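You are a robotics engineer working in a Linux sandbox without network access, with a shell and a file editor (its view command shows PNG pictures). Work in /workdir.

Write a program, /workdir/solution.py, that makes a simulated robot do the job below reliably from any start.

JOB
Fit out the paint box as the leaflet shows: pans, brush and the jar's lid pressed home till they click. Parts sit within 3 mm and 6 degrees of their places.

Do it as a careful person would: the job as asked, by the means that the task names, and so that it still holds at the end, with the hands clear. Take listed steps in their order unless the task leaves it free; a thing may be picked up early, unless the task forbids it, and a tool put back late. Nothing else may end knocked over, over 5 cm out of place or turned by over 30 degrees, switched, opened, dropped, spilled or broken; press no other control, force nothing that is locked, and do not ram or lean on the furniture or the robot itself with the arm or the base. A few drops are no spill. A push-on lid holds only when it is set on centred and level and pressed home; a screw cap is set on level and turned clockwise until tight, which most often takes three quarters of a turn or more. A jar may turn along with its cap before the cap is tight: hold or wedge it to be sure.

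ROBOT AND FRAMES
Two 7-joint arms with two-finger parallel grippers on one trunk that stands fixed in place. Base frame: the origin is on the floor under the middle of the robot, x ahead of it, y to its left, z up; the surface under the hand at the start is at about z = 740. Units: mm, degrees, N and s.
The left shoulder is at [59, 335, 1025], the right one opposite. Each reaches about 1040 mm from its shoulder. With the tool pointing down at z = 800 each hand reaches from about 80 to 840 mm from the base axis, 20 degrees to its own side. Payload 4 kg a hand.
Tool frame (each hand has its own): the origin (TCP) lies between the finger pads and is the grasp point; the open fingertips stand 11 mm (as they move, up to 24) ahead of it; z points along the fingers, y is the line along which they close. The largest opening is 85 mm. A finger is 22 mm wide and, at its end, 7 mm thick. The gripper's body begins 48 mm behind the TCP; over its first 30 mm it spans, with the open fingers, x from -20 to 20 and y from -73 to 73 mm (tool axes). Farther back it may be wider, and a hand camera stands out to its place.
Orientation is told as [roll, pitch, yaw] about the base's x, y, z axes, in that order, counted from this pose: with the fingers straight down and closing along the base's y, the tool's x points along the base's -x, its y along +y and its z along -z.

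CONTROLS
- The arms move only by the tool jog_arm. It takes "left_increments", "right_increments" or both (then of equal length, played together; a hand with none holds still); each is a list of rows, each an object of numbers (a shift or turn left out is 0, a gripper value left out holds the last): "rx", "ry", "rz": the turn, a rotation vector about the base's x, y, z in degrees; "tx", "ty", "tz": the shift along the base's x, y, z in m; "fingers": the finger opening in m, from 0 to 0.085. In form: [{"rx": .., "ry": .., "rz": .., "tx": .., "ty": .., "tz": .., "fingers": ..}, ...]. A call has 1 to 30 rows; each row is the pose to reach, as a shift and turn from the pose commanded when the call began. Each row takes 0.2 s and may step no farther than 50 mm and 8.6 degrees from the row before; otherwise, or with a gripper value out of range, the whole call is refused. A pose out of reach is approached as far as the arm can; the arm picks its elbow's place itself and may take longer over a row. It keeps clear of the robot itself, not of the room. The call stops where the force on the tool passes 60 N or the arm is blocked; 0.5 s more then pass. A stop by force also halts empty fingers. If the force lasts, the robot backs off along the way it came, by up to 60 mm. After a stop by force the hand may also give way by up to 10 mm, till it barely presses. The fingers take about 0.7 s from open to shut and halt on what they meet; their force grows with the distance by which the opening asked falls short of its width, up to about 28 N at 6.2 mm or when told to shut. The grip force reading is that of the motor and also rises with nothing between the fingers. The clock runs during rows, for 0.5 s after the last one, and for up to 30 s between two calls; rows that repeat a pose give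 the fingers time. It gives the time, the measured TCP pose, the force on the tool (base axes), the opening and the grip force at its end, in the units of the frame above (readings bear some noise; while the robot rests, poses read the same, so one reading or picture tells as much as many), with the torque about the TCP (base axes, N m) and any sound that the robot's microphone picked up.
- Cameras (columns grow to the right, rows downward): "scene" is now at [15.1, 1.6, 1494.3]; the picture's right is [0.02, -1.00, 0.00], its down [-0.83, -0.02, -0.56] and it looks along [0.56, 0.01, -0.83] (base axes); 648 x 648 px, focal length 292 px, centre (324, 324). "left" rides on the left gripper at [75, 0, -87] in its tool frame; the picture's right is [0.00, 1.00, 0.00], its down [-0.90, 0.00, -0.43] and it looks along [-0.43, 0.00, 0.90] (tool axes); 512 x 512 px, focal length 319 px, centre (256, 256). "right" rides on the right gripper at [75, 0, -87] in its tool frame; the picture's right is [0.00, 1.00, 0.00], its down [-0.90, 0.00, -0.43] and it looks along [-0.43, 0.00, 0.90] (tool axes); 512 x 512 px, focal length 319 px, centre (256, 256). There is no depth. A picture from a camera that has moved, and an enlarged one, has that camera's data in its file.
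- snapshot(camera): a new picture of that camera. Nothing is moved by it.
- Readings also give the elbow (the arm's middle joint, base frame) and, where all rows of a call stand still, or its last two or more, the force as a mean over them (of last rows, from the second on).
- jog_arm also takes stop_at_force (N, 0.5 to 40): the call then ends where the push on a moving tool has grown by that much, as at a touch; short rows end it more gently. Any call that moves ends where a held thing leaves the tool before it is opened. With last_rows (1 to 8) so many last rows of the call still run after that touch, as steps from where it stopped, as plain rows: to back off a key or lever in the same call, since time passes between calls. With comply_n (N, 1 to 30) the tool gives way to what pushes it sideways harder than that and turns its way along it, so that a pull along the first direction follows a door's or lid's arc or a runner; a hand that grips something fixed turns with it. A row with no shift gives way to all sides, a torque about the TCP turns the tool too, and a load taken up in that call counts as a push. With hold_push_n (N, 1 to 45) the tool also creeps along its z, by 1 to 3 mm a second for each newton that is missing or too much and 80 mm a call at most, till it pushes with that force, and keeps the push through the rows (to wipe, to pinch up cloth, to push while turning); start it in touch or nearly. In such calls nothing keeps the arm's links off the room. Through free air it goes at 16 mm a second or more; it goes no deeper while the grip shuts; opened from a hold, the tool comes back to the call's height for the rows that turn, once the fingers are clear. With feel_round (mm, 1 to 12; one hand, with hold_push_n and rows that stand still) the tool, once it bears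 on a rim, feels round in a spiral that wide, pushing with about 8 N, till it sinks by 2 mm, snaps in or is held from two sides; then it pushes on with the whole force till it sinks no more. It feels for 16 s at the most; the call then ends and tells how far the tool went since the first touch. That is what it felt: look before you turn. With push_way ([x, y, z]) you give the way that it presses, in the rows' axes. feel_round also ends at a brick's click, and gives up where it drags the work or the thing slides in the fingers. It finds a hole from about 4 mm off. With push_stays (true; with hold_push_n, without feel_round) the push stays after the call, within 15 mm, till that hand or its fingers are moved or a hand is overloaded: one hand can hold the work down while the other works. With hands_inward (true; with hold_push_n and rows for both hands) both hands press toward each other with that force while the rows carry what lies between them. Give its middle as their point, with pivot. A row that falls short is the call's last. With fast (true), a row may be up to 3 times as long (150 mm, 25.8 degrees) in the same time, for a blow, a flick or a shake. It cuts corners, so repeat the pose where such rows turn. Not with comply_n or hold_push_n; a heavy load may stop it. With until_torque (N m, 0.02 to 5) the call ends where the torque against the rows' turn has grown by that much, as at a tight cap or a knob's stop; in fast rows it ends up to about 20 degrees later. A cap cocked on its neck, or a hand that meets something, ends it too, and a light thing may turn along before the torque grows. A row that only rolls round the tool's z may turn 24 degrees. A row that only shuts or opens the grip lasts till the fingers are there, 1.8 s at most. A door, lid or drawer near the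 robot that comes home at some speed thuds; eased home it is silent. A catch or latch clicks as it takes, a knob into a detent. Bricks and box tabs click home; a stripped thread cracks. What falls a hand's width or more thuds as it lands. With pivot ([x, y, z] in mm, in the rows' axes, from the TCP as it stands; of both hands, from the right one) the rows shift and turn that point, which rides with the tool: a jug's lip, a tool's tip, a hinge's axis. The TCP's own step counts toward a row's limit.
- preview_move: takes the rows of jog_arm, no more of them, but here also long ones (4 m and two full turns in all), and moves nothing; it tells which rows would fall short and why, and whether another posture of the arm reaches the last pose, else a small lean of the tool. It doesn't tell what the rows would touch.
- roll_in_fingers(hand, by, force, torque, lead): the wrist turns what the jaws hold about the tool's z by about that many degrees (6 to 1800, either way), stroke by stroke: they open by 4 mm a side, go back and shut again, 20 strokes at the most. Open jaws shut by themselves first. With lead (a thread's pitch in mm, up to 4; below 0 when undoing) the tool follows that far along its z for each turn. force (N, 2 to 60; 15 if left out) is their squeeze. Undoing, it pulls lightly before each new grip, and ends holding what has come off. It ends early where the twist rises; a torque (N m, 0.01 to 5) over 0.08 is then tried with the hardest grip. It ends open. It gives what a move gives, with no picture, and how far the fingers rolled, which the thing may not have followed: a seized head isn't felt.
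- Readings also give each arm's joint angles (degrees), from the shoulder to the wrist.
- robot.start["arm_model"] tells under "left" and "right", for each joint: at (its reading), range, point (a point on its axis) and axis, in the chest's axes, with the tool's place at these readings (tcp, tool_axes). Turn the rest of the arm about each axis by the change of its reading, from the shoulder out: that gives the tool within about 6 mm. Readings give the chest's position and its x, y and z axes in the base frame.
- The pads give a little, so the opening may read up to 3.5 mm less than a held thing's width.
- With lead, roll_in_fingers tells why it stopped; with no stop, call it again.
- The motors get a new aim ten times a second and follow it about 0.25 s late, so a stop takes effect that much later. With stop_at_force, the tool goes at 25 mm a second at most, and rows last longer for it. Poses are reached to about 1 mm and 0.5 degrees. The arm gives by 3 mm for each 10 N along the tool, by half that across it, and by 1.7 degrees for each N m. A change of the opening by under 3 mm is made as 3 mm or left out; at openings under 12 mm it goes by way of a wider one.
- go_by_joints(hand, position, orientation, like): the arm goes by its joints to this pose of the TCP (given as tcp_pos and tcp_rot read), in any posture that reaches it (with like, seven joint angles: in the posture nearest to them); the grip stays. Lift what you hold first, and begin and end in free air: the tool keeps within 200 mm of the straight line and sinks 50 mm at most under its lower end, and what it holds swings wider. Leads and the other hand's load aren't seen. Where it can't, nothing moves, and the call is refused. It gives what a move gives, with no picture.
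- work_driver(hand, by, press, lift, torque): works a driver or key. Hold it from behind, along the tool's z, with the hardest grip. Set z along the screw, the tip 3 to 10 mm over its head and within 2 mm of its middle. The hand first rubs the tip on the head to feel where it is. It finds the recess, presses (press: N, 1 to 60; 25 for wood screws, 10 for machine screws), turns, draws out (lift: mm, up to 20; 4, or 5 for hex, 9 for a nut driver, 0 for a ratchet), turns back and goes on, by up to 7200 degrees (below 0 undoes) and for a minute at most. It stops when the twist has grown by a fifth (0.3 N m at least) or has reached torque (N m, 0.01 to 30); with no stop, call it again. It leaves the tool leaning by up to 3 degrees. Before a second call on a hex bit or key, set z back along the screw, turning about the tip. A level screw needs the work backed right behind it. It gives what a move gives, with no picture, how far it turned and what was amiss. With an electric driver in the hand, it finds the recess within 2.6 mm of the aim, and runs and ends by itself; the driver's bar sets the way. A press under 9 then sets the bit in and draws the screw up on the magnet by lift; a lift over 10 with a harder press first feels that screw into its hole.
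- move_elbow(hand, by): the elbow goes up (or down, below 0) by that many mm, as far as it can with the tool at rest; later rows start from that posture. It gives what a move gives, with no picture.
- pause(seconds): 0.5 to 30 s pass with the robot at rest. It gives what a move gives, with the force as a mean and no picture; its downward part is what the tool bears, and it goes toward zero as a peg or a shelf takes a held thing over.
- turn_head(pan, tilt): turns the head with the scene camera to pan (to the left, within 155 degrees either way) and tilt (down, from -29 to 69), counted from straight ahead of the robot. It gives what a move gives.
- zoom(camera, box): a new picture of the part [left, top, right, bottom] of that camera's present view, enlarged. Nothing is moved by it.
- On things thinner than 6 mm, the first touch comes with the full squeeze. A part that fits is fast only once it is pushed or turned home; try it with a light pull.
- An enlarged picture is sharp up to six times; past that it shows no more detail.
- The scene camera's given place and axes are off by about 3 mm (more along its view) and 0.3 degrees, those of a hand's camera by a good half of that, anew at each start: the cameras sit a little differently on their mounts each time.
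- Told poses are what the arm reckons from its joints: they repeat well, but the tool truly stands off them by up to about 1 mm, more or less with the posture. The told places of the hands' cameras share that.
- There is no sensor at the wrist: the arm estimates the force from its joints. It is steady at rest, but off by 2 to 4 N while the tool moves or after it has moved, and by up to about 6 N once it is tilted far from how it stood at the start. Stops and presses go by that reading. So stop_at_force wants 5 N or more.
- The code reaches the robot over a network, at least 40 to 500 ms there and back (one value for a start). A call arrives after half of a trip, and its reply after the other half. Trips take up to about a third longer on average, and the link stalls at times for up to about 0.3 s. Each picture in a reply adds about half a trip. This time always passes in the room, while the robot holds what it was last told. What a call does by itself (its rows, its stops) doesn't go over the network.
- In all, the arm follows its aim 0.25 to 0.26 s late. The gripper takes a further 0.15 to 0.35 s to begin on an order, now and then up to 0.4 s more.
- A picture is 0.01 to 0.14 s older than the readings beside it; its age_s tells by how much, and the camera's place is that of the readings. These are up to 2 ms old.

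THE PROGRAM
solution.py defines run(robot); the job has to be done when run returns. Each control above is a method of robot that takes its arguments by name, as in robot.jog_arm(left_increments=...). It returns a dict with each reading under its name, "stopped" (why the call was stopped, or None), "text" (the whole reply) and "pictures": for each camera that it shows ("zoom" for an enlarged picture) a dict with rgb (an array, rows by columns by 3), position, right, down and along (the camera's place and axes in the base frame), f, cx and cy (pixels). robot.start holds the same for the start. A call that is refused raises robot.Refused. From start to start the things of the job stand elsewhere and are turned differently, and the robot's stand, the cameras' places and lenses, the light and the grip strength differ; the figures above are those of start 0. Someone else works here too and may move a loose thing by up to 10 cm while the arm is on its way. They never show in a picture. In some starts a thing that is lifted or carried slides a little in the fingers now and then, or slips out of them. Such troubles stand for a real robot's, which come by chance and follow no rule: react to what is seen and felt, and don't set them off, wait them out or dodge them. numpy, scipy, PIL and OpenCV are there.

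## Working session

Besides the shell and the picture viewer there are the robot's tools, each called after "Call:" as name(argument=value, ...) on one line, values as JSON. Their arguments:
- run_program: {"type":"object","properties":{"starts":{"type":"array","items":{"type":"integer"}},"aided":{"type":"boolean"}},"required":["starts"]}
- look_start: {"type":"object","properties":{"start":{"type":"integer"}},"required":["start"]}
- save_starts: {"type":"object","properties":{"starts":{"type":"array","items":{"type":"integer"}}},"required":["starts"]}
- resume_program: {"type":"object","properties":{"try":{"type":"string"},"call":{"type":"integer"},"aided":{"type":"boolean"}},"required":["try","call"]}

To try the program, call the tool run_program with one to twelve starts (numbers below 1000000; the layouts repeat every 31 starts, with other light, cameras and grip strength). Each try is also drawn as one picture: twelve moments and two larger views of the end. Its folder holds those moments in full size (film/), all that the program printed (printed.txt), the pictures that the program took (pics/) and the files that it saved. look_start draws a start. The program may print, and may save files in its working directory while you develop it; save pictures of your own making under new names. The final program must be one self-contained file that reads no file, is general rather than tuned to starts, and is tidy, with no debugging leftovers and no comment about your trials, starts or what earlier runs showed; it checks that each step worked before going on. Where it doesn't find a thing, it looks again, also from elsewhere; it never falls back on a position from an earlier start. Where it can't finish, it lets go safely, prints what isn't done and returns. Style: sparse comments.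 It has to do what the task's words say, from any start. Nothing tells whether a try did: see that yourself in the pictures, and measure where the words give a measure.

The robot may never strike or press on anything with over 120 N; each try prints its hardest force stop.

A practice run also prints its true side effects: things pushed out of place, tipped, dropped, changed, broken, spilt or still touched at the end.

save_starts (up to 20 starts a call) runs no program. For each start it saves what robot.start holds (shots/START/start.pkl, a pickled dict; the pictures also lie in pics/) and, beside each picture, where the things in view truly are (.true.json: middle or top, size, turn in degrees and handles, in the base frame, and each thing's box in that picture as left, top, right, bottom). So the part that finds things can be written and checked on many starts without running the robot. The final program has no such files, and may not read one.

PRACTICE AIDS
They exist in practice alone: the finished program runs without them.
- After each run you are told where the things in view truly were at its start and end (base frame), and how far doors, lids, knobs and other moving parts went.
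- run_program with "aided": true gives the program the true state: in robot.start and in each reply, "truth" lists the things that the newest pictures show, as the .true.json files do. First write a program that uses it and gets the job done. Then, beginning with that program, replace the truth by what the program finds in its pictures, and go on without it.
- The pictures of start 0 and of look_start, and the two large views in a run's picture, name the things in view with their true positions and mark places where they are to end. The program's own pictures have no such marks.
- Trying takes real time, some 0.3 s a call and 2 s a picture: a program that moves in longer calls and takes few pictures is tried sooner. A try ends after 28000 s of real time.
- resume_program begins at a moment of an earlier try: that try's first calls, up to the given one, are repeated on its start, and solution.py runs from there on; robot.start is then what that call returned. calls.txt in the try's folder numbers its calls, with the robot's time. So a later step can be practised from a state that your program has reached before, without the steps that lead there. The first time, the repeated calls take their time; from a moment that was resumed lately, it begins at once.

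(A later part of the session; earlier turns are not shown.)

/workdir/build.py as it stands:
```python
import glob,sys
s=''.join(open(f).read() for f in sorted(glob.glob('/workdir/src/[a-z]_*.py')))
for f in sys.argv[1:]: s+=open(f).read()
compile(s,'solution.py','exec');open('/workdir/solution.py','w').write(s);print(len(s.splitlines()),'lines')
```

Call:
run_program(starts=[194,195,196,197,198,199,200,201,202,203,215,219])

```text
start 194: the program ran to its end; ended at 506 s after 239 calls; force stops 0; side effects: none; picture: runs/039_start194/film.png
truly, at the start (base frame, mm): mixing dish middle [732.0, -215.0, 754.0], turned 89.0 degrees; water jar middle [643.0, -198.0, 765.0], turned 166.0 degrees; paint pan middle [755.0, 189.0, 753.0], turned 157.0 degrees; paint pan middle [759.0, 85.0, 753.0], turned 147.0 degrees; paint pan middle [538.0, -43.0, 753.0], turned -6.0 degrees; paint pan middle [724.0, 373.0, 753.0], turned 83.0 degrees; paint pan middle [467.0, 167.0, 753.0], turned 41.0 degrees; paint pan middle [578.0, 316.0, 753.0], turned -157.0 degrees; paint pan middle [756.0, 303.0, 753.0], turned 57.0 degrees; paint pan middle [465.0, 264.0, 753.0], turned -52.0 degrees; jar lid middle [588.0, -363.0, 752.0], turned 69.0 degrees; travel brush middle [537.0, -250.0, 758.0], turned -90.0 degrees; paint parts board middle [623.0, 10.0, 749.0], turned -90.0 degrees; paint box middle [643.0, 10.0, 753.0], turned -90.0 degrees; paint box leaflet middle [900.0, 19.0, 873.0], turned -91.0 degrees
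truly, at the end (base frame, mm): mixing dish middle [628.0, 72.0, 758.0], turned 90.0 degrees; water jar middle [618.0, -85.0, 769.0], turned -90.0 degrees; paint pan middle [685.0, 126.0, 757.0], turned 90.0 degrees; paint pan middle [685.0, 93.0, 757.0], turned 90.0 degrees; paint pan middle [686.0, 60.0, 757.0], turned -90.0 degrees; paint pan middle [686.0, 27.0, 757.0], turned 90.0 degrees; paint pan middle [686.0, -6.0, 757.0], turned 90.0 degrees; paint pan middle [686.0, -39.0, 757.0], turned 90.0 degrees; paint pan middle [686.0, -72.0, 757.0], turned -90.0 degrees; paint pan middle [686.0, -105.0, 757.0], turned -89.0 degrees; jar lid middle [618.0, -85.0, 787.0], turned 39.0 degrees; travel brush middle [587.0, 48.0, 758.0], turned -90.0 degrees; teal stitched napkin middle [586.0, 602.0, 741.0], its own corners [[718.0, 481.0, 741.0], [709.0, 725.0, 742.0], [462.0, 718.0, 741.0], [471.0, 474.0, 743.0]], 100% lying open
jar: jar isn't where it was
The paint box is fitted out.
calls 239 t 504.9

start 195: the program ran to its end; ended at 409 s after 245 calls; force stops 0; side effects: none; picture: runs/039_start195/film.png
truly, at the start (base frame, mm): mixing dish middle [797.0, -249.0, 753.0], turned 132.0 degrees; water jar middle [619.0, -120.0, 765.0], turned 104.0 degrees; paint pan middle [672.0, 269.0, 753.0], turned -102.0 degrees; paint pan middle [733.0, 256.0, 753.0], turned 94.0 degrees; paint pan middle [586.0, 455.0, 751.0], turned 134.0 degrees; paint pan middle [797.0, 368.0, 751.0], turned 80.0 degrees; paint pan middle [485.0, 325.0, 753.0], turned -147.0 degrees; paint pan middle [527.0, 161.0, 753.0], turned -43.0 degrees; paint pan middle [774.0, 448.0, 752.0], turned 135.0 degrees; paint pan middle [519.0, 89.0, 753.0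], turned 15.0 degrees; jar lid middle [699.0, -289.0, 752.0], turned -81.0 degrees; travel brush middle [537.0, -200.0, 758.0], turned -90.0 degrees; paint parts board middle [623.0, 60.0, 749.0], turned -90.0 degrees; paint box middle [643.0, 60.0, 753.0], turned -90.0 degrees
truly, at the end (base frame, mm): mixing dish middle [628.0, 122.0, 758.0], turned -90.0 degrees; water jar middle [617.0, -36.0, 769.0], turned -180.0 degrees; paint pan middle [685.0, 175.0, 757.0], turned -90.0 degrees; paint pan middle [685.0, 142.0, 757.0], turned 90.0 degrees; paint pan middle [685.0, 109.0, 757.0], turned 90.0 degrees; paint pan middle [685.0, 76.0, 757.0], turned -89.0 degrees; paint pan middle [686.0, 43.0, 757.0], turned 90.0 degrees; paint pan middle [686.0, 10.0, 757.0], turned -90.0 degrees; paint pan middle [686.0, -23.0, 757.0], turned 90.0 degrees; paint pan middle [686.0, -56.0, 757.0], turned 90.0 degrees; jar lid middle [617.0, -36.0, 787.0], turned -112.0 degrees; travel brush middle [586.0, 97.0, 758.0], turned -90.0 degrees; teal stitched napkin middle [586.0, 652.0, 741.0], its own corners [[718.0, 530.0, 741.0], [709.0, 774.0, 742.0], [463.0, 768.0, 741.0], [471.0, 524.0, 743.0]], 100% lying open
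The paint box is fitted out.
calls 245 t 408.9

start 196: the program ran to its end; ended at 517 s after 258 calls; force stops 0; side effects: none; picture: runs/039_start196/film.png
truly, at the start (base frame, mm): mixing dish middle [799.0, -329.0, 753.0], turned 9.0 degrees; water jar middle [698.0, -237.0, 765.0], turned 44.0 degrees; paint pan middle [628.0, 161.0, 753.0], turned -96.0 degrees; paint pan middle [688.0, 171.0, 753.0], turned -6.0 degrees; paint pan middle [475.0, 351.0, 751.0], turned -138.0 degrees; paint pan middle [743.0, 349.0, 751.0], turned 59.0 degrees; paint pan middle [661.0, 303.0, 753.0], turned 75.0 degrees; paint pan middle [498.0, 278.0, 753.0], turned -15.0 degrees; paint pan middle [788.0, 211.0, 752.0], turned -119.0 degrees; paint pan middle [607.0, 382.0, 747.0], turned 74.0 degrees; jar lid middle [617.0, -364.0, 752.0], turned 31.0 degrees; travel brush middle [537.0, -300.0, 758.0], turned -90.0 degrees; paint parts board middle [623.0, -40.0, 749.0], turned -90.0 degrees; paint box middle [643.0, -40.0, 753.0], turned -90.0 degrees; teal stitched napkin middle [586.0, 552.0, 741.0], its own corners [[718.0, 431.0, 741.0], [709.0, 675.0, 742.0], [462.0, 668.0, 741.0], [471.0, 424.0, 743.0]], 100% lying open; paint box leaflet middle [901.0, -39.0, 873.0], turned -90.0 degrees
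truly, at the end (base frame, mm): mixing dish middle [628.0, 22.0, 758.0], turned 90.0 degrees; water jar middle [618.0, -135.0, 769.0], turned 90.0 degrees; paint pan middle [686.0, 76.0, 757.0], turned -90.0 degrees; paint pan middle [686.0, 43.0, 757.0], turned -90.0 degrees; paint pan middle [686.0, 10.0, 757.0], turned 90.0 degrees; paint pan middle [686.0, -23.0, 757.0], turned 90.0 degrees; paint pan middle [686.0, -56.0, 757.0], turned 90.0 degrees; paint pan middle [686.0, -89.0, 757.0], turned -90.0 degrees; paint pan middle [686.0, -122.0, 757.0], turned 90.0 degrees; paint pan middle [686.0, -155.0, 757.0], turned 90.0 degrees; jar lid middle [618.0, -135.0, 787.0], turned 140.0 degrees; travel brush middle [587.0, -1.0, 758.0], turned -90.0 degrees; teal stitched napkin middle [586.0, 552.0, 741.0], its own corners [[718.0, 431.0, 741.0], [709.0, 675.0, 742.0], [462.0, 668.0, 741.0], [471.0, 424.0, 743.0]], 100% lying open
The paint box is fitted out.
calls 258 t 516.4

start 197: the program ran to its end; ended at 432 s after 263 calls; force stops 0; side effects: none; picture: runs/039_start197/film.png
truly, at the start (base frame, mm): mixing dish middle [709.0, -397.0, 754.0], turned 1.0 degrees; water jar middle [628.0, -243.0, 765.0], turned 115.0 degrees; paint pan middle [650.0, 174.0, 753.0], turned -1.0 degrees; paint pan middle [746.0, 174.0, 753.0], turned -95.0 degrees; paint pan middle [468.0, 86.0, 753.0], turned -152.0 degrees; paint pan middle [759.0, 292.0, 753.0], turned 151.0 degrees; paint pan middle [654.0, 236.0, 753.0], turned -25.0 degrees; paint pan middle [484.0, 310.0, 753.0], turned 87.0 degrees; paint pan middle [718.0, 223.0, 753.0], turned -83.0 degrees; paint pan middle [586.0, 359.0, 750.0], turned 72.0 degrees; jar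 lid middle [652.0, -329.0, 752.0], turned 115.0 degrees; travel brush middle [537.0, -300.0, 758.0], turned -90.0 degrees; paint parts board middle [623.0, -40.0, 749.0], turned -90.0 degrees; paint box middle [643.0, -40.0, 753.0], turned -90.0 degrees; teal stitched napkin middle [586.0, 552.0, 741.0], its own corners [[718.0, 431.0, 741.0], [709.0, 675.0, 742.0], [462.0, 668.0, 741.0], [471.0, 424.0, 743.0]], 100% lying open; paint box leaflet middle [897.0, -19.0, 873.0], turned -90.0 degrees
truly, at the end (base frame, mm): mixing dish middle [627.0, 22.0, 758.0], turned 90.0 degrees; water jar middle [617.0, -135.0, 769.0], turned 90.0 degrees; paint pan middle [685.0, 75.0, 757.0], turned -90.0 degrees; paint pan middle [685.0, 42.0, 757.0], turned -90.0 degrees; paint pan middle [685.0, 9.0, 757.0], turned -90.0 degrees; paint pan middle [685.0, -24.0, 757.0], turned 90.0 degrees; paint pan middle [685.0, -57.0, 757.0], turned -90.0 degrees; paint pan middle [685.0, -90.0, 757.0], turned 90.0 degrees; paint pan middle [685.0, -123.0, 757.0], turned -90.0 degrees; paint pan middle [685.0, -156.0, 757.0], turned 90.0 degrees; jar lid middle [617.0, -135.0, 787.0], turned 85.0 degrees; travel brush middle [586.0, -2.0, 758.0], turned -90.0 degrees; teal stitched napkin middle [586.0, 552.0, 741.0], its own corners [[718.0, 431.0, 741.0], [709.0, 675.0, 742.0], [462.0, 668.0, 741.0], [471.0, 424.0, 743.0]], 100% lying open
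pan 1: the part slipped out of the fingers
pan 2: pan 2 isn't between the fingers as it should be
The paint box is fitted out.
calls 263 t 431.9

start 198: the program ran to its end; ended at 418 s after 230 calls; force stops 0; side effects: none; picture: runs/039_start198/film.png
truly, at the start (base frame, mm): mixing dish middle [718.0, -295.0, 754.0], turned -94.0 degrees; water jar middle [628.0, -255.0, 765.0], turned -80.0 degrees; paint pan middle [691.0, 152.0, 753.0], turned 22.0 degrees; paint pan middle [747.0, 104.0, 753.0], turned 12.0 degrees; paint pan middle [705.0, 398.0, 747.0], turned -115.0 degrees; paint pan middle [755.0, 323.0, 753.0], turned 92.0 degrees; paint pan middle [607.0, 317.0, 753.0], turned 127.0 degrees; paint pan middle [689.0, 217.0, 753.0], turned -53.0 degrees; paint pan middle [750.0, 200.0, 753.0], turned -154.0 degrees; paint pan middle [546.0, 133.0, 753.0], turned 66.0 degrees; jar lid middle [682.0, -398.0, 752.0], turned 76.0 degrees; travel brush middle [537.0, -300.0, 758.0], turned -90.0 degrees; paint parts board middle [623.0, -40.0, 749.0], turned -90.0 degrees; paint box middle [643.0, -40.0, 753.0], turned -90.0 degrees
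truly, at the end (base frame, mm): mixing dish middle [629.0, 21.0, 758.0], turned -90.0 degrees; water jar middle [619.0, -135.0, 769.0], turned -90.0 degrees; paint pan middle [686.0, 75.0, 757.0], turned -90.0 degrees; paint pan middle [686.0, 42.0, 757.0], turned -90.0 degrees; paint pan middle [686.0, 9.0, 757.0], turned -90.0 degrees; paint pan middle [686.0, -24.0, 757.0], turned 90.0 degrees; paint pan middle [686.0, -57.0, 757.0], turned 90.0 degrees; paint pan middle [686.0, -90.0, 757.0], turned -90.0 degrees; paint pan middle [686.0, -123.0, 757.0], turned 90.0 degrees; paint pan middle [686.0, -156.0, 757.0], turned 90.0 degrees; jar lid middle [619.0, -135.0, 787.0], turned 150.0 degrees; travel brush middle [587.0, -3.0, 758.0], turned -90.0 degrees; teal stitched napkin middle [586.0, 552.0, 741.0], its own corners [[718.0, 430.0, 741.0], [709.0, 674.0, 742.0], [463.0, 668.0, 741.0], [471.0, 424.0, 743.0]], 100% lying open
The paint box is fitted out.
calls 230 t 417.6

start 199: the program ran to its end; ended at 486 s after 280 calls; force stops 0; side effects: none; picture: runs/039_start199/film.png
truly, at the start (base frame, mm): mixing dish middle [697.0, -466.0, 754.0], turned 79.0 degrees; water jar middle [632.0, -327.0, 765.0], turned -63.0 degrees; paint pan middle [612.0, 60.0, 753.0], turned -113.0 degrees; paint pan middle [756.0, 4.0, 753.0], turned 39.0 degrees; paint pan middle [484.0, 137.0, 753.0], turned 154.0 degrees; paint pan middle [782.0, 114.0, 753.0], turned 160.0 degrees; paint pan middle [471.0, 242.0, 753.0], turned 170.0 degrees; paint pan middle [468.0, -44.0, 753.0], turned 111.0 degrees; paint pan middle [752.0, 242.0, 753.0], turned 66.0 degrees; paint pan middle [688.0, 226.0, 753.0], turned -3.0 degrees; jar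 lid middle [624.0, -474.0, 752.0], turned -94.0 degrees; travel brush middle [537.0, -400.0, 758.0], turned -90.0 degrees; paint parts board middle [623.0, -140.0, 749.0], turned -90.0 degrees; paint box middle [643.0, -140.0, 753.0], turned -90.0 degrees; teal stitched napkin middle [586.0, 452.0, 741.0], its own corners [[718.0, 330.0, 741.0], [709.0, 574.0, 742.0], [463.0, 568.0, 741.0], [471.0, 324.0, 743.0]], 100% lying open; paint box leaflet middle [902.0, -141.0, 873.0], turned -90.0 degrees
truly, at the end (base frame, mm): mixing dish middle [628.0, -77.0, 758.0], turned 90.0 degrees; water jar middle [617.0, -234.0, 769.0], turned 0.0 degrees; paint pan middle [686.0, -25.0, 757.0], turned -90.0 degrees; paint pan middle [686.0, -58.0, 757.0], turned 90.0 degrees; paint pan middle [686.0, -91.0, 757.0], turned 90.0 degrees; paint pan middle [685.0, -124.0, 757.0], turned 89.0 degrees; paint pan middle [685.0, -157.0, 757.0], turned 90.0 degrees; paint pan middle [685.0, -190.0, 757.0], turned 90.0 degrees; paint pan middle [685.0, -223.0, 757.0], turned 90.0 degrees; paint pan middle [685.0, -256.0, 757.0], turned -90.0 degrees; jar lid middle [617.0, -234.0, 787.0], turned 26.0 degrees; travel brush middle [586.0, -102.0, 758.0], turned -90.0 degrees; teal stitched napkin middle [586.0, 452.0, 741.0], its own corners [[718.0, 330.0, 741.0], [709.0, 574.0, 742.0], [463.0, 568.0, 741.0], [471.0, 324.0, 743.0]], 100% lying open
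The paint box is fitted out.
calls 280 t 485.5

start 200: the program ran to its end; ended at 473 s after 240 calls; force stops 0; side effects: none; picture: runs/039_start200/film.png
truly, at the start (base frame, mm): mixing dish middle [730.0, -367.0, 754.0], turned 129.0 degrees; water jar middle [628.0, -255.0, 765.0], turned -80.0 degrees; paint pan middle [646.0, 156.0, 753.0], turned -80.0 degrees; paint pan middle [756.0, 71.0, 753.0], turned 32.0 degrees; paint pan middle [465.0, 150.0, 753.0], turned -54.0 degrees; paint pan middle [741.0, 354.0, 751.0], turned 63.0 degrees; paint pan middle [560.0, 234.0, 753.0], turned 118.0 degrees; paint pan middle [657.0, 247.0, 753.0], turned -57.0 degrees; paint pan middle [776.0, 266.0, 753.0], turned -88.0 degrees; paint pan middle [638.0, 354.0, 751.0], turned -176.0 degrees; jar lid middle [592.0, -361.0, 752.0], turned -162.0 degrees; travel brush middle [537.0, -300.0, 758.0], turned -90.0 degrees; paint parts board middle [623.0, -40.0, 749.0], turned -90.0 degrees; paint box middle [643.0, -40.0, 753.0], turned -90.0 degrees; teal stitched napkin middle [586.0, 552.0, 741.0], its own corners [[718.0, 430.0, 741.0], [709.0, 674.0, 742.0], [463.0, 668.0, 741.0], [471.0, 424.0, 743.0]], 100% lying open; paint box leaflet middle [893.0, -40.0, 873.0], turned -90.0 degrees
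truly, at the end (base frame, mm): mixing dish middle [628.0, 21.0, 758.0], turned 90.0 degrees; water jar middle [619.0, -136.0, 769.0], turned -90.0 degrees; paint pan middle [686.0, 75.0, 757.0], turned -90.0 degrees; paint pan middle [686.0, 42.0, 757.0], turned 90.0 degrees; paint pan middle [686.0, 9.0, 757.0], turned -90.0 degrees; paint pan middle [686.0, -24.0, 757.0], turned 90.0 degrees; paint pan middle [686.0, -57.0, 757.0], turned 90.0 degrees; paint pan middle [686.0, -90.0, 757.0], turned -90.0 degrees; paint pan middle [686.0, -123.0, 757.0], turned -90.0 degrees; paint pan middle [686.0, -156.0, 757.0], turned 90.0 degrees; jar lid middle [619.0, -136.0, 787.0], turned 168.0 degrees; travel brush middle [587.0, -2.0, 758.0], turned -90.0 degrees; teal stitched napkin middle [586.0, 552.0, 741.0], its own corners [[718.0, 430.0, 741.0], [709.0, 674.0, 742.0], [463.0, 668.0, 741.0], [471.0, 424.0, 743.0]], 100% lying open
pan 8: the part slipped out of the fingers
The paint box is fitted out.
calls 240 t 472.8

start 201: the program ran to its end; ended at 498 s after 244 calls; force stops 0; side effects: none; picture: runs/039_start201/film.png
truly, at the start (base frame, mm): mixing dish middle [769.0, -296.0, 754.0], turned 101.0 degrees; water jar middle [730.0, -134.0, 765.0], turned -98.0 degrees; paint pan middle [751.0, 155.0, 753.0], turned 165.0 degrees; paint pan middle [707.0, 267.0, 753.0], turned 30.0 degrees; paint pan middle [492.0, 307.0, 753.0], turned -24.0 degrees; paint pan middle [793.0, 322.0, 751.0], turned -103.0 degrees; paint pan middle [508.0, 392.0, 753.0], turned -157.0 degrees; paint pan middle [531.0, 119.0, 753.0], turned -22.0 degrees; paint pan middle [764.0, 456.0, 751.0], turned 13.0 degrees; paint pan middle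 [555.0, 265.0, 753.0], turned 30.0 degrees; jar lid middle [661.0, -313.0, 752.0], turned -148.0 degrees; travel brush middle [537.0, -200.0, 758.0], turned -90.0 degrees; paint parts board middle [623.0, 60.0, 749.0], turned -90.0 degrees; paint box middle [643.0, 60.0, 753.0], turned -90.0 degrees
truly, at the end (base frame, mm): mixing dish middle [628.0, 122.0, 758.0], turned 90.0 degrees; water jar middle [618.0, -34.0, 769.0], turned -90.0 degrees; paint pan middle [686.0, 176.0, 757.0], turned 90.0 degrees; paint pan middle [686.0, 143.0, 757.0], turned -90.0 degrees; paint pan middle [686.0, 110.0, 757.0], turned -90.0 degrees; paint pan middle [686.0, 77.0, 757.0], turned 90.0 degrees; paint pan middle [686.0, 44.0, 757.0], turned 90.0 degrees; paint pan middle [686.0, 11.0, 757.0], turned -90.0 degrees; paint pan middle [686.0, -22.0, 757.0], turned -90.0 degrees; paint pan middle [686.0, -55.0, 757.0], turned 90.0 degrees; jar lid middle [618.0, -34.0, 787.0], turned -119.0 degrees; travel brush middle [587.0, 98.0, 758.0], turned -90.0 degrees; teal stitched napkin middle [586.0, 652.0, 741.0], its own corners [[718.0, 531.0, 741.0], [709.0, 775.0, 742.0], [462.0, 768.0, 741.0], [471.0, 524.0, 743.0]], 100% lying open
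The paint box is fitted out.
calls 244 t 497.5

start 202: the program ran to its end; ended at 439 s after 235 calls; force stops 0; side effects: none; picture: runs/039_start202/film.png
truly, at the start (base frame, mm): mixing dish middle [727.0, -277.0, 754.0], turned -178.0 degrees; water jar middle [622.0, -137.0, 765.0], turned -161.0 degrees; paint pan middle [628.0, 261.0, 753.0], turned -96.0 degrees; paint pan middle [693.0, 258.0, 753.0], turned -120.0 degrees; paint pan middle [600.0, 455.0, 751.0], turned -16.0 degrees; paint pan middle [749.0, 348.0, 753.0], turned 2.0 degrees; paint pan middle [522.0, 107.0, 753.0], turned 163.0 degrees; paint pan middle [495.0, 257.0, 753.0], turned 112.0 degrees; paint pan middle [774.0, 410.0, 753.0], turned -160.0 degrees; paint pan middle [601.0, 373.0, 753.0], turned 6.0 degrees; jar lid middle [587.0, -296.0, 752.0], turned 157.0 degrees; travel brush middle [537.0, -200.0, 758.0], turned -90.0 degrees; paint parts board middle [623.0, 60.0, 749.0], turned -90.0 degrees; paint box middle [643.0, 60.0, 753.0], turned -90.0 degrees; teal stitched napkin middle [586.0, 652.0, 741.0], its own corners [[718.0, 530.0, 741.0], [709.0, 774.0, 742.0], [463.0, 768.0, 741.0], [471.0, 524.0, 743.0]], 100% lying open
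truly, at the end (base frame, mm): mixing dish middle [628.0, 121.0, 758.0], turned -90.0 degrees; water jar middle [618.0, -35.0, 769.0], turned 180.0 degrees; paint pan middle [686.0, 175.0, 757.0], turned -90.0 degrees; paint pan middle [686.0, 142.0, 757.0], turned -90.0 degrees; paint pan middle [686.0, 109.0, 757.0], turned -90.0 degrees; paint pan middle [686.0, 76.0, 757.0], turned -90.0 degrees; paint pan middle [685.0, 43.0, 757.0], turned 90.0 degrees; paint pan middle [685.0, 10.0, 757.0], turned 90.0 degrees; paint pan middle [685.0, -23.0, 757.0], turned 90.0 degrees; paint pan middle [685.0, -56.0, 757.0], turned -90.0 degrees; jar lid middle [618.0, -35.0, 787.0], turned -171.0 degrees; travel brush middle [587.0, 98.0, 758.0], turned -91.0 degrees; teal stitched napkin middle [586.0, 652.0, 741.0], its own corners [[718.0, 530.0, 741.0], [709.0, 774.0, 742.0], [463.0, 768.0, 741.0], [471.0, 524.0, 743.0]], 100% lying open
The paint box is fitted out.
calls 235 t 438.3

start 203: the program ran to its end; ended at 431 s after 233 calls; force stops 0; side effects: none; picture: runs/039_start203/film.png
truly, at the start (base frame, mm): mixing dish middle [754.0, -259.0, 754.0], turned -134.0 degrees; water jar middle [651.0, -118.0, 765.0], turned -71.0 degrees; paint pan middle [742.0, 242.0, 753.0], turned 127.0 degrees; paint pan middle [755.0, 105.0, 753.0], turned 173.0 degrees; paint pan middle [497.0, 281.0, 753.0], turned -84.0 degrees; paint pan middle [793.0, 385.0, 751.0], turned -7.0 degrees; paint pan middle [495.0, 490.0, 747.0], turned 10.0 degrees; paint pan middle [495.0, 56.0, 753.0], turned -9.0 degrees; paint pan middle [739.0, 317.0, 753.0], turned 93.0 degrees; paint pan middle [601.0, 353.0, 753.0], turned 110.0 degrees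; jar lid middle [578.0, -280.0, 752.0], turned 156.0 degrees; travel brush middle [537.0, -200.0, 758.0], turned -90.0 degrees; paint parts board middle [623.0, 60.0, 749.0], turned -90.0 degrees; paint box middle [643.0, 60.0, 753.0], turned -90.0 degrees
truly, at the end (base frame, mm): mixing dish middle [628.0, 122.0, 758.0], turned -90.0 degrees; water jar middle [619.0, -35.0, 769.0], turned 0.0 degrees; paint pan middle [686.0, 175.0, 757.0], turned 90.0 degrees; paint pan middle [686.0, 142.0, 757.0], turned 90.0 degrees; paint pan middle [686.0, 109.0, 757.0], turned -90.0 degrees; paint pan middle [686.0, 76.0, 757.0], turned -90.0 degrees; paint pan middle [686.0, 43.0, 757.0], turned -90.0 degrees; paint pan middle [686.0, 10.0, 757.0], turned -90.0 degrees; paint pan middle [686.0, -23.0, 757.0], turned 90.0 degrees; paint pan middle [686.0, -56.0, 757.0], turned 90.0 degrees; jar lid middle [619.0, -35.0, 787.0], turned 124.0 degrees; travel brush middle [587.0, 98.0, 758.0], turned -90.0 degrees; teal stitched napkin middle [586.0, 652.0, 741.0], its own corners [[718.0, 530.0, 741.0], [709.0, 774.0, 742.0], [463.0, 768.0, 741.0], [471.0, 524.0, 743.0]], 100% lying open
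The paint box is fitted out.
calls 233 t 431.1

start 215: the program ran to its end; ended at 533 s after 271 calls; force stops 0; side effects: none; picture: runs/039_start215/film.png
truly, at the start (base frame, mm): mixing dish middle [778.0, -345.0, 754.0], turned 175.0 degrees; water jar middle [608.0, -295.0, 765.0], turned -104.0 degrees; paint pan middle [740.0, 106.0, 753.0], turned 100.0 degrees; paint pan middle [748.0, -22.0, 753.0], turned 175.0 degrees; paint pan middle [580.0, 302.0, 751.0], turned -37.0 degrees; paint pan middle [772.0, 175.0, 753.0], turned 160.0 degrees; paint pan middle [554.0, 218.0, 753.0], turned -1.0 degrees; paint pan middle [485.0, 1.0, 753.0], turned 66.0 degrees; paint pan middle [763.0, 298.0, 752.0], turned 61.0 degrees; paint pan middle [493.0, 190.0, 753.0], turned 18.0 degrees; jar lid middle [618.0, -421.0, 752.0], turned 75.0 degrees; travel brush middle [537.0, -350.0, 758.0], turned -90.0 degrees; paint parts board middle [623.0, -90.0, 749.0], turned -90.0 degrees; paint box middle [643.0, -90.0, 753.0], turned -90.0 degrees; paint box leaflet middle [893.0, -90.0, 873.0], turned -90.0 degrees
truly, at the end (base frame, mm): mixing dish middle [629.0, -28.0, 758.0], turned -90.0 degrees; water jar middle [618.0, -184.0, 769.0], turned 0.0 degrees; paint pan middle [686.0, 26.0, 757.0], turned 90.0 degrees; paint pan middle [686.0, -7.0, 757.0], turned -90.0 degrees; paint pan middle [686.0, -40.0, 757.0], turned -90.0 degrees; paint pan middle [686.0, -73.0, 757.0], turned 90.0 degrees; paint pan middle [686.0, -106.0, 757.0], turned -90.0 degrees; paint pan middle [686.0, -139.0, 757.0], turned 90.0 degrees; paint pan middle [686.0, -172.0, 757.0], turned -90.0 degrees; paint pan middle [686.0, -205.0, 757.0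], turned 90.0 degrees; jar lid middle [618.0, -184.0, 787.0], turned -165.0 degrees; travel brush middle [587.0, -52.0, 758.0], turned -90.0 degrees; teal stitched napkin middle [586.0, 502.0, 741.0], its own corners [[718.0, 381.0, 741.0], [709.0, 625.0, 742.0], [462.0, 618.0, 741.0], [471.0, 374.0, 743.0]], 100% lying open
pan 4: the part slipped out of the fingers
pan 5: pan 5 isn't where it was
mixing dish: the part slipped out of the fingers
The paint box is fitted out.
calls 271 t 532.5

start 219: the program ran to its end; ended at 392 s after 228 calls; force stops 0; side effects: none; picture: runs/039_start219/film.png
truly, at the start (base frame, mm): mixing dish middle [760.0, -370.0, 754.0], turned -87.0 degrees; water jar middle [636.0, -255.0, 765.0], turned -84.0 degrees; paint pan middle [654.0, 164.0, 753.0], turned 178.0 degrees; paint pan middle [718.0, 161.0, 753.0], turned -96.0 degrees; paint pan middle [488.0, 385.0, 747.0], turned 179.0 degrees; paint pan middle [718.0, 285.0, 753.0], turned -90.0 degrees; paint pan middle [624.0, 395.0, 747.0], turned 47.0 degrees; paint pan middle [470.0, 218.0, 753.0], turned 73.0 degrees; paint pan middle [738.0, 221.0, 753.0], turned 134.0 degrees; paint pan middle [481.0, 329.0, 753.0], turned 81.0 degrees; jar lid middle [674.0, -346.0, 752.0], turned 120.0 degrees; travel brush middle [537.0, -300.0, 758.0], turned -90.0 degrees; teal stitched napkin middle [586.0, 552.0, 741.0], its own corners [[718.0, 431.0, 741.0], [709.0, 675.0, 742.0], [462.0, 668.0, 741.0], [471.0, 424.0, 743.0]], 100% lying open; paint parts board middle [623.0, -40.0, 749.0], turned -90.0 degrees; paint box middle [643.0, -40.0, 753.0], turned -90.0 degrees
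truly, at the end (base frame, mm): mixing dish middle [628.0, 21.0, 758.0], turned -90.0 degrees; water jar middle [617.0, -135.0, 769.0], turned 0.0 degrees; paint pan middle [685.0, 75.0, 757.0], turned 90.0 degrees; paint pan middle [685.0, 42.0, 757.0], turned -90.0 degrees; paint pan middle [685.0, 9.0, 757.0], turned 90.0 degrees; paint pan middle [685.0, -24.0, 757.0], turned -90.0 degrees; paint pan middle [685.0, -57.0, 757.0], turned -90.0 degrees; paint pan middle [685.0, -90.0, 757.0], turned 90.0 degrees; paint pan middle [685.0, -123.0, 757.0], turned 91.0 degrees; paint pan middle [685.0, -156.0, 757.0], turned 90.0 degrees; jar lid middle [617.0, -135.0, 787.0], turned -168.0 degrees; travel brush middle [586.0, -3.0, 758.0], turned -90.0 degrees; teal stitched napkin middle [586.0, 552.0, 741.0], its own corners [[718.0, 431.0, 741.0], [709.0, 675.0, 742.0], [462.0, 668.0, 741.0], [471.0, 424.0, 743.0]], 100% lying open
The paint box is fitted out.
calls 228 t 391.5
```

```bash
cd /workdir && export OMP_NUM_THREADS=1 && python3 scan.py 039 | cut -c1-420; grep -B9 -A9 "isn't between" runs/039_start197/log.txt | cut -c1-170
```

```text
039_start194 {} close jar q0.43
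039_start195 {} 
039_start196 {} feelround
039_start197 {} feelround
039_start198 {} feelround; feelround
039_start199 {} check pan 4 [ 0.12 -0.66 0.93 -1.06 -0.31 -0.92] False 3.0s; press; feelround
039_start200 {} 
039_start201 {} feelround; feelround; feelround
039_start202 {} check pan 5 [ 0.03 0.46 0.95 -0.05 0.37 -0.16] False 4.1s; press; feelround; feelround
039_start203 {} close lid q0.14; close lid q0.16
039_start215 {} close pan 5 q0.34; close mixing dish q0.70
039_start219 {} feelround
  #49 zoom {'camera': 'left', 'box': [177, 178, 328, 329]} 
  fit_closely pan 2 [745.98 174.55 760.95   0.13   0.02  -5.36] q1.00  0.1s
  plan left lean 0.0 tcp [ 0.    0.   15.09] w45 op61 yaw 85 spot None 0.0s
take ['pan 2', '']
  #50 t111 l n1  [746.8, 175.1, 810.4] [-0.1, 0.0, 84.5] F [1.0, 0.0, 1.1] op 60.8  
  #51 t114 l n9 {'stop_at_force': 10} [745.7, 174.2, 776.8] [0.0, -0.1, 85.0] F [0.7, 1.5, 0.7] op 60.8  
  #52 t115 l n1  [745.7, 174.2, 776.2] [0.5, 0.0, 84.5] F [0.9, 0.2, -0.2] op 60.8  
  #53 t117 l n1  [745.7, 174.2, 775.7] [0.5, 0.0, 84.5] F [0.9, 0.1, 0.5] op 0.0  
  #54 t118 l n1  [745.7, 174.3, 775.7] [0.5, 0.0, 84.5] F [0.9, 0.2, 0.3] op 61.2  
  take !! pan 2 isn't between the fingers as it should be
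recover []
  #55 t119 l n2  [746.0, 174.7, 820.6] [0.5, 0.0, 84.4] F [0.4, 0.0, -1.2] op 61.2  
approach ['pan 2']
  #56 t120 l n3  [737.0, 176.4, 890.2] [-3.9, 0.4, 84.9] F [0.4, 0.1, -0.9] op 61.2  
  #57 snapshot {'camera': 'left'} 
  find_part pan 2 [669.31 167.66 759.56   0.     0.    -0.1 ] s0.61 0.4s
  find_part pan 5 [653.27 236.   759.3    0.     0.    65.02] s0.32 0.2s
  find_part pan 7 [717.55 223.39 759.01   0.     0.     7.1 ] s0.52 0.2s
  plan left lean 0.0 tcp [ 0.    0.   15.09] w45 op61 yaw 90 spot None 0.0s
```

```bash
cd /workdir && python3 build.py && cp solution.py final_040.py && grep -c -E "_log|pickle|truth|open\(" solution.py; awk '{ if (length($0)>m) m=length($0) } END {print m}' solution.py; diff final_037.py solution.py
```

```text
1526 lines
0
123
620c620
<     best = None, 0.0
---
>     fits = []
623,626c623,627
<             best = max(best, fit_part(view, part, guess, blockers, sigma), key=lambda fit: fit[1])
<         if best[1] > 0.85:
<             break
<     return best
---
>             fits.append(fit_part(view, part, guess, blockers, sigma))
>             if fits[-1][1] > 0.85:
>                 return fits[-1]
>     # Tilted till a side shows edge-on, a model lays two edges on one and scores too well.
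>     return max(fits, key=lambda fit: fit[1] - tilt_of(fit[0]) / 200, default=(None, 0.0))
724a726
>                    cuboid((-7, 7), (s * half, s * (half + 12)), (tip + 9.5, tip + 20)),
942a945
>         self.balks = 0  # how often the fingers were stopped above the part in work
1192,1193c1195,1196
<         """The widest opening with which the fingers pass round a part, if there is one."""
<         for room, least in ((16, 2), (10, 2), (6, 0.7)):
---
>         """The widest opening with which the fingers pass round a part, if there is one; narrower after balks."""
>         for room, least in ((16, 2), (10, 2), (6, 0.7))[min(self.balks // 2, 2):]:
1298a1302
>             self.balks += 1
1476c1480
<         self.link.latched = part.clicked
---
>         self.link.latched, self.balks = part.clicked, 0
```

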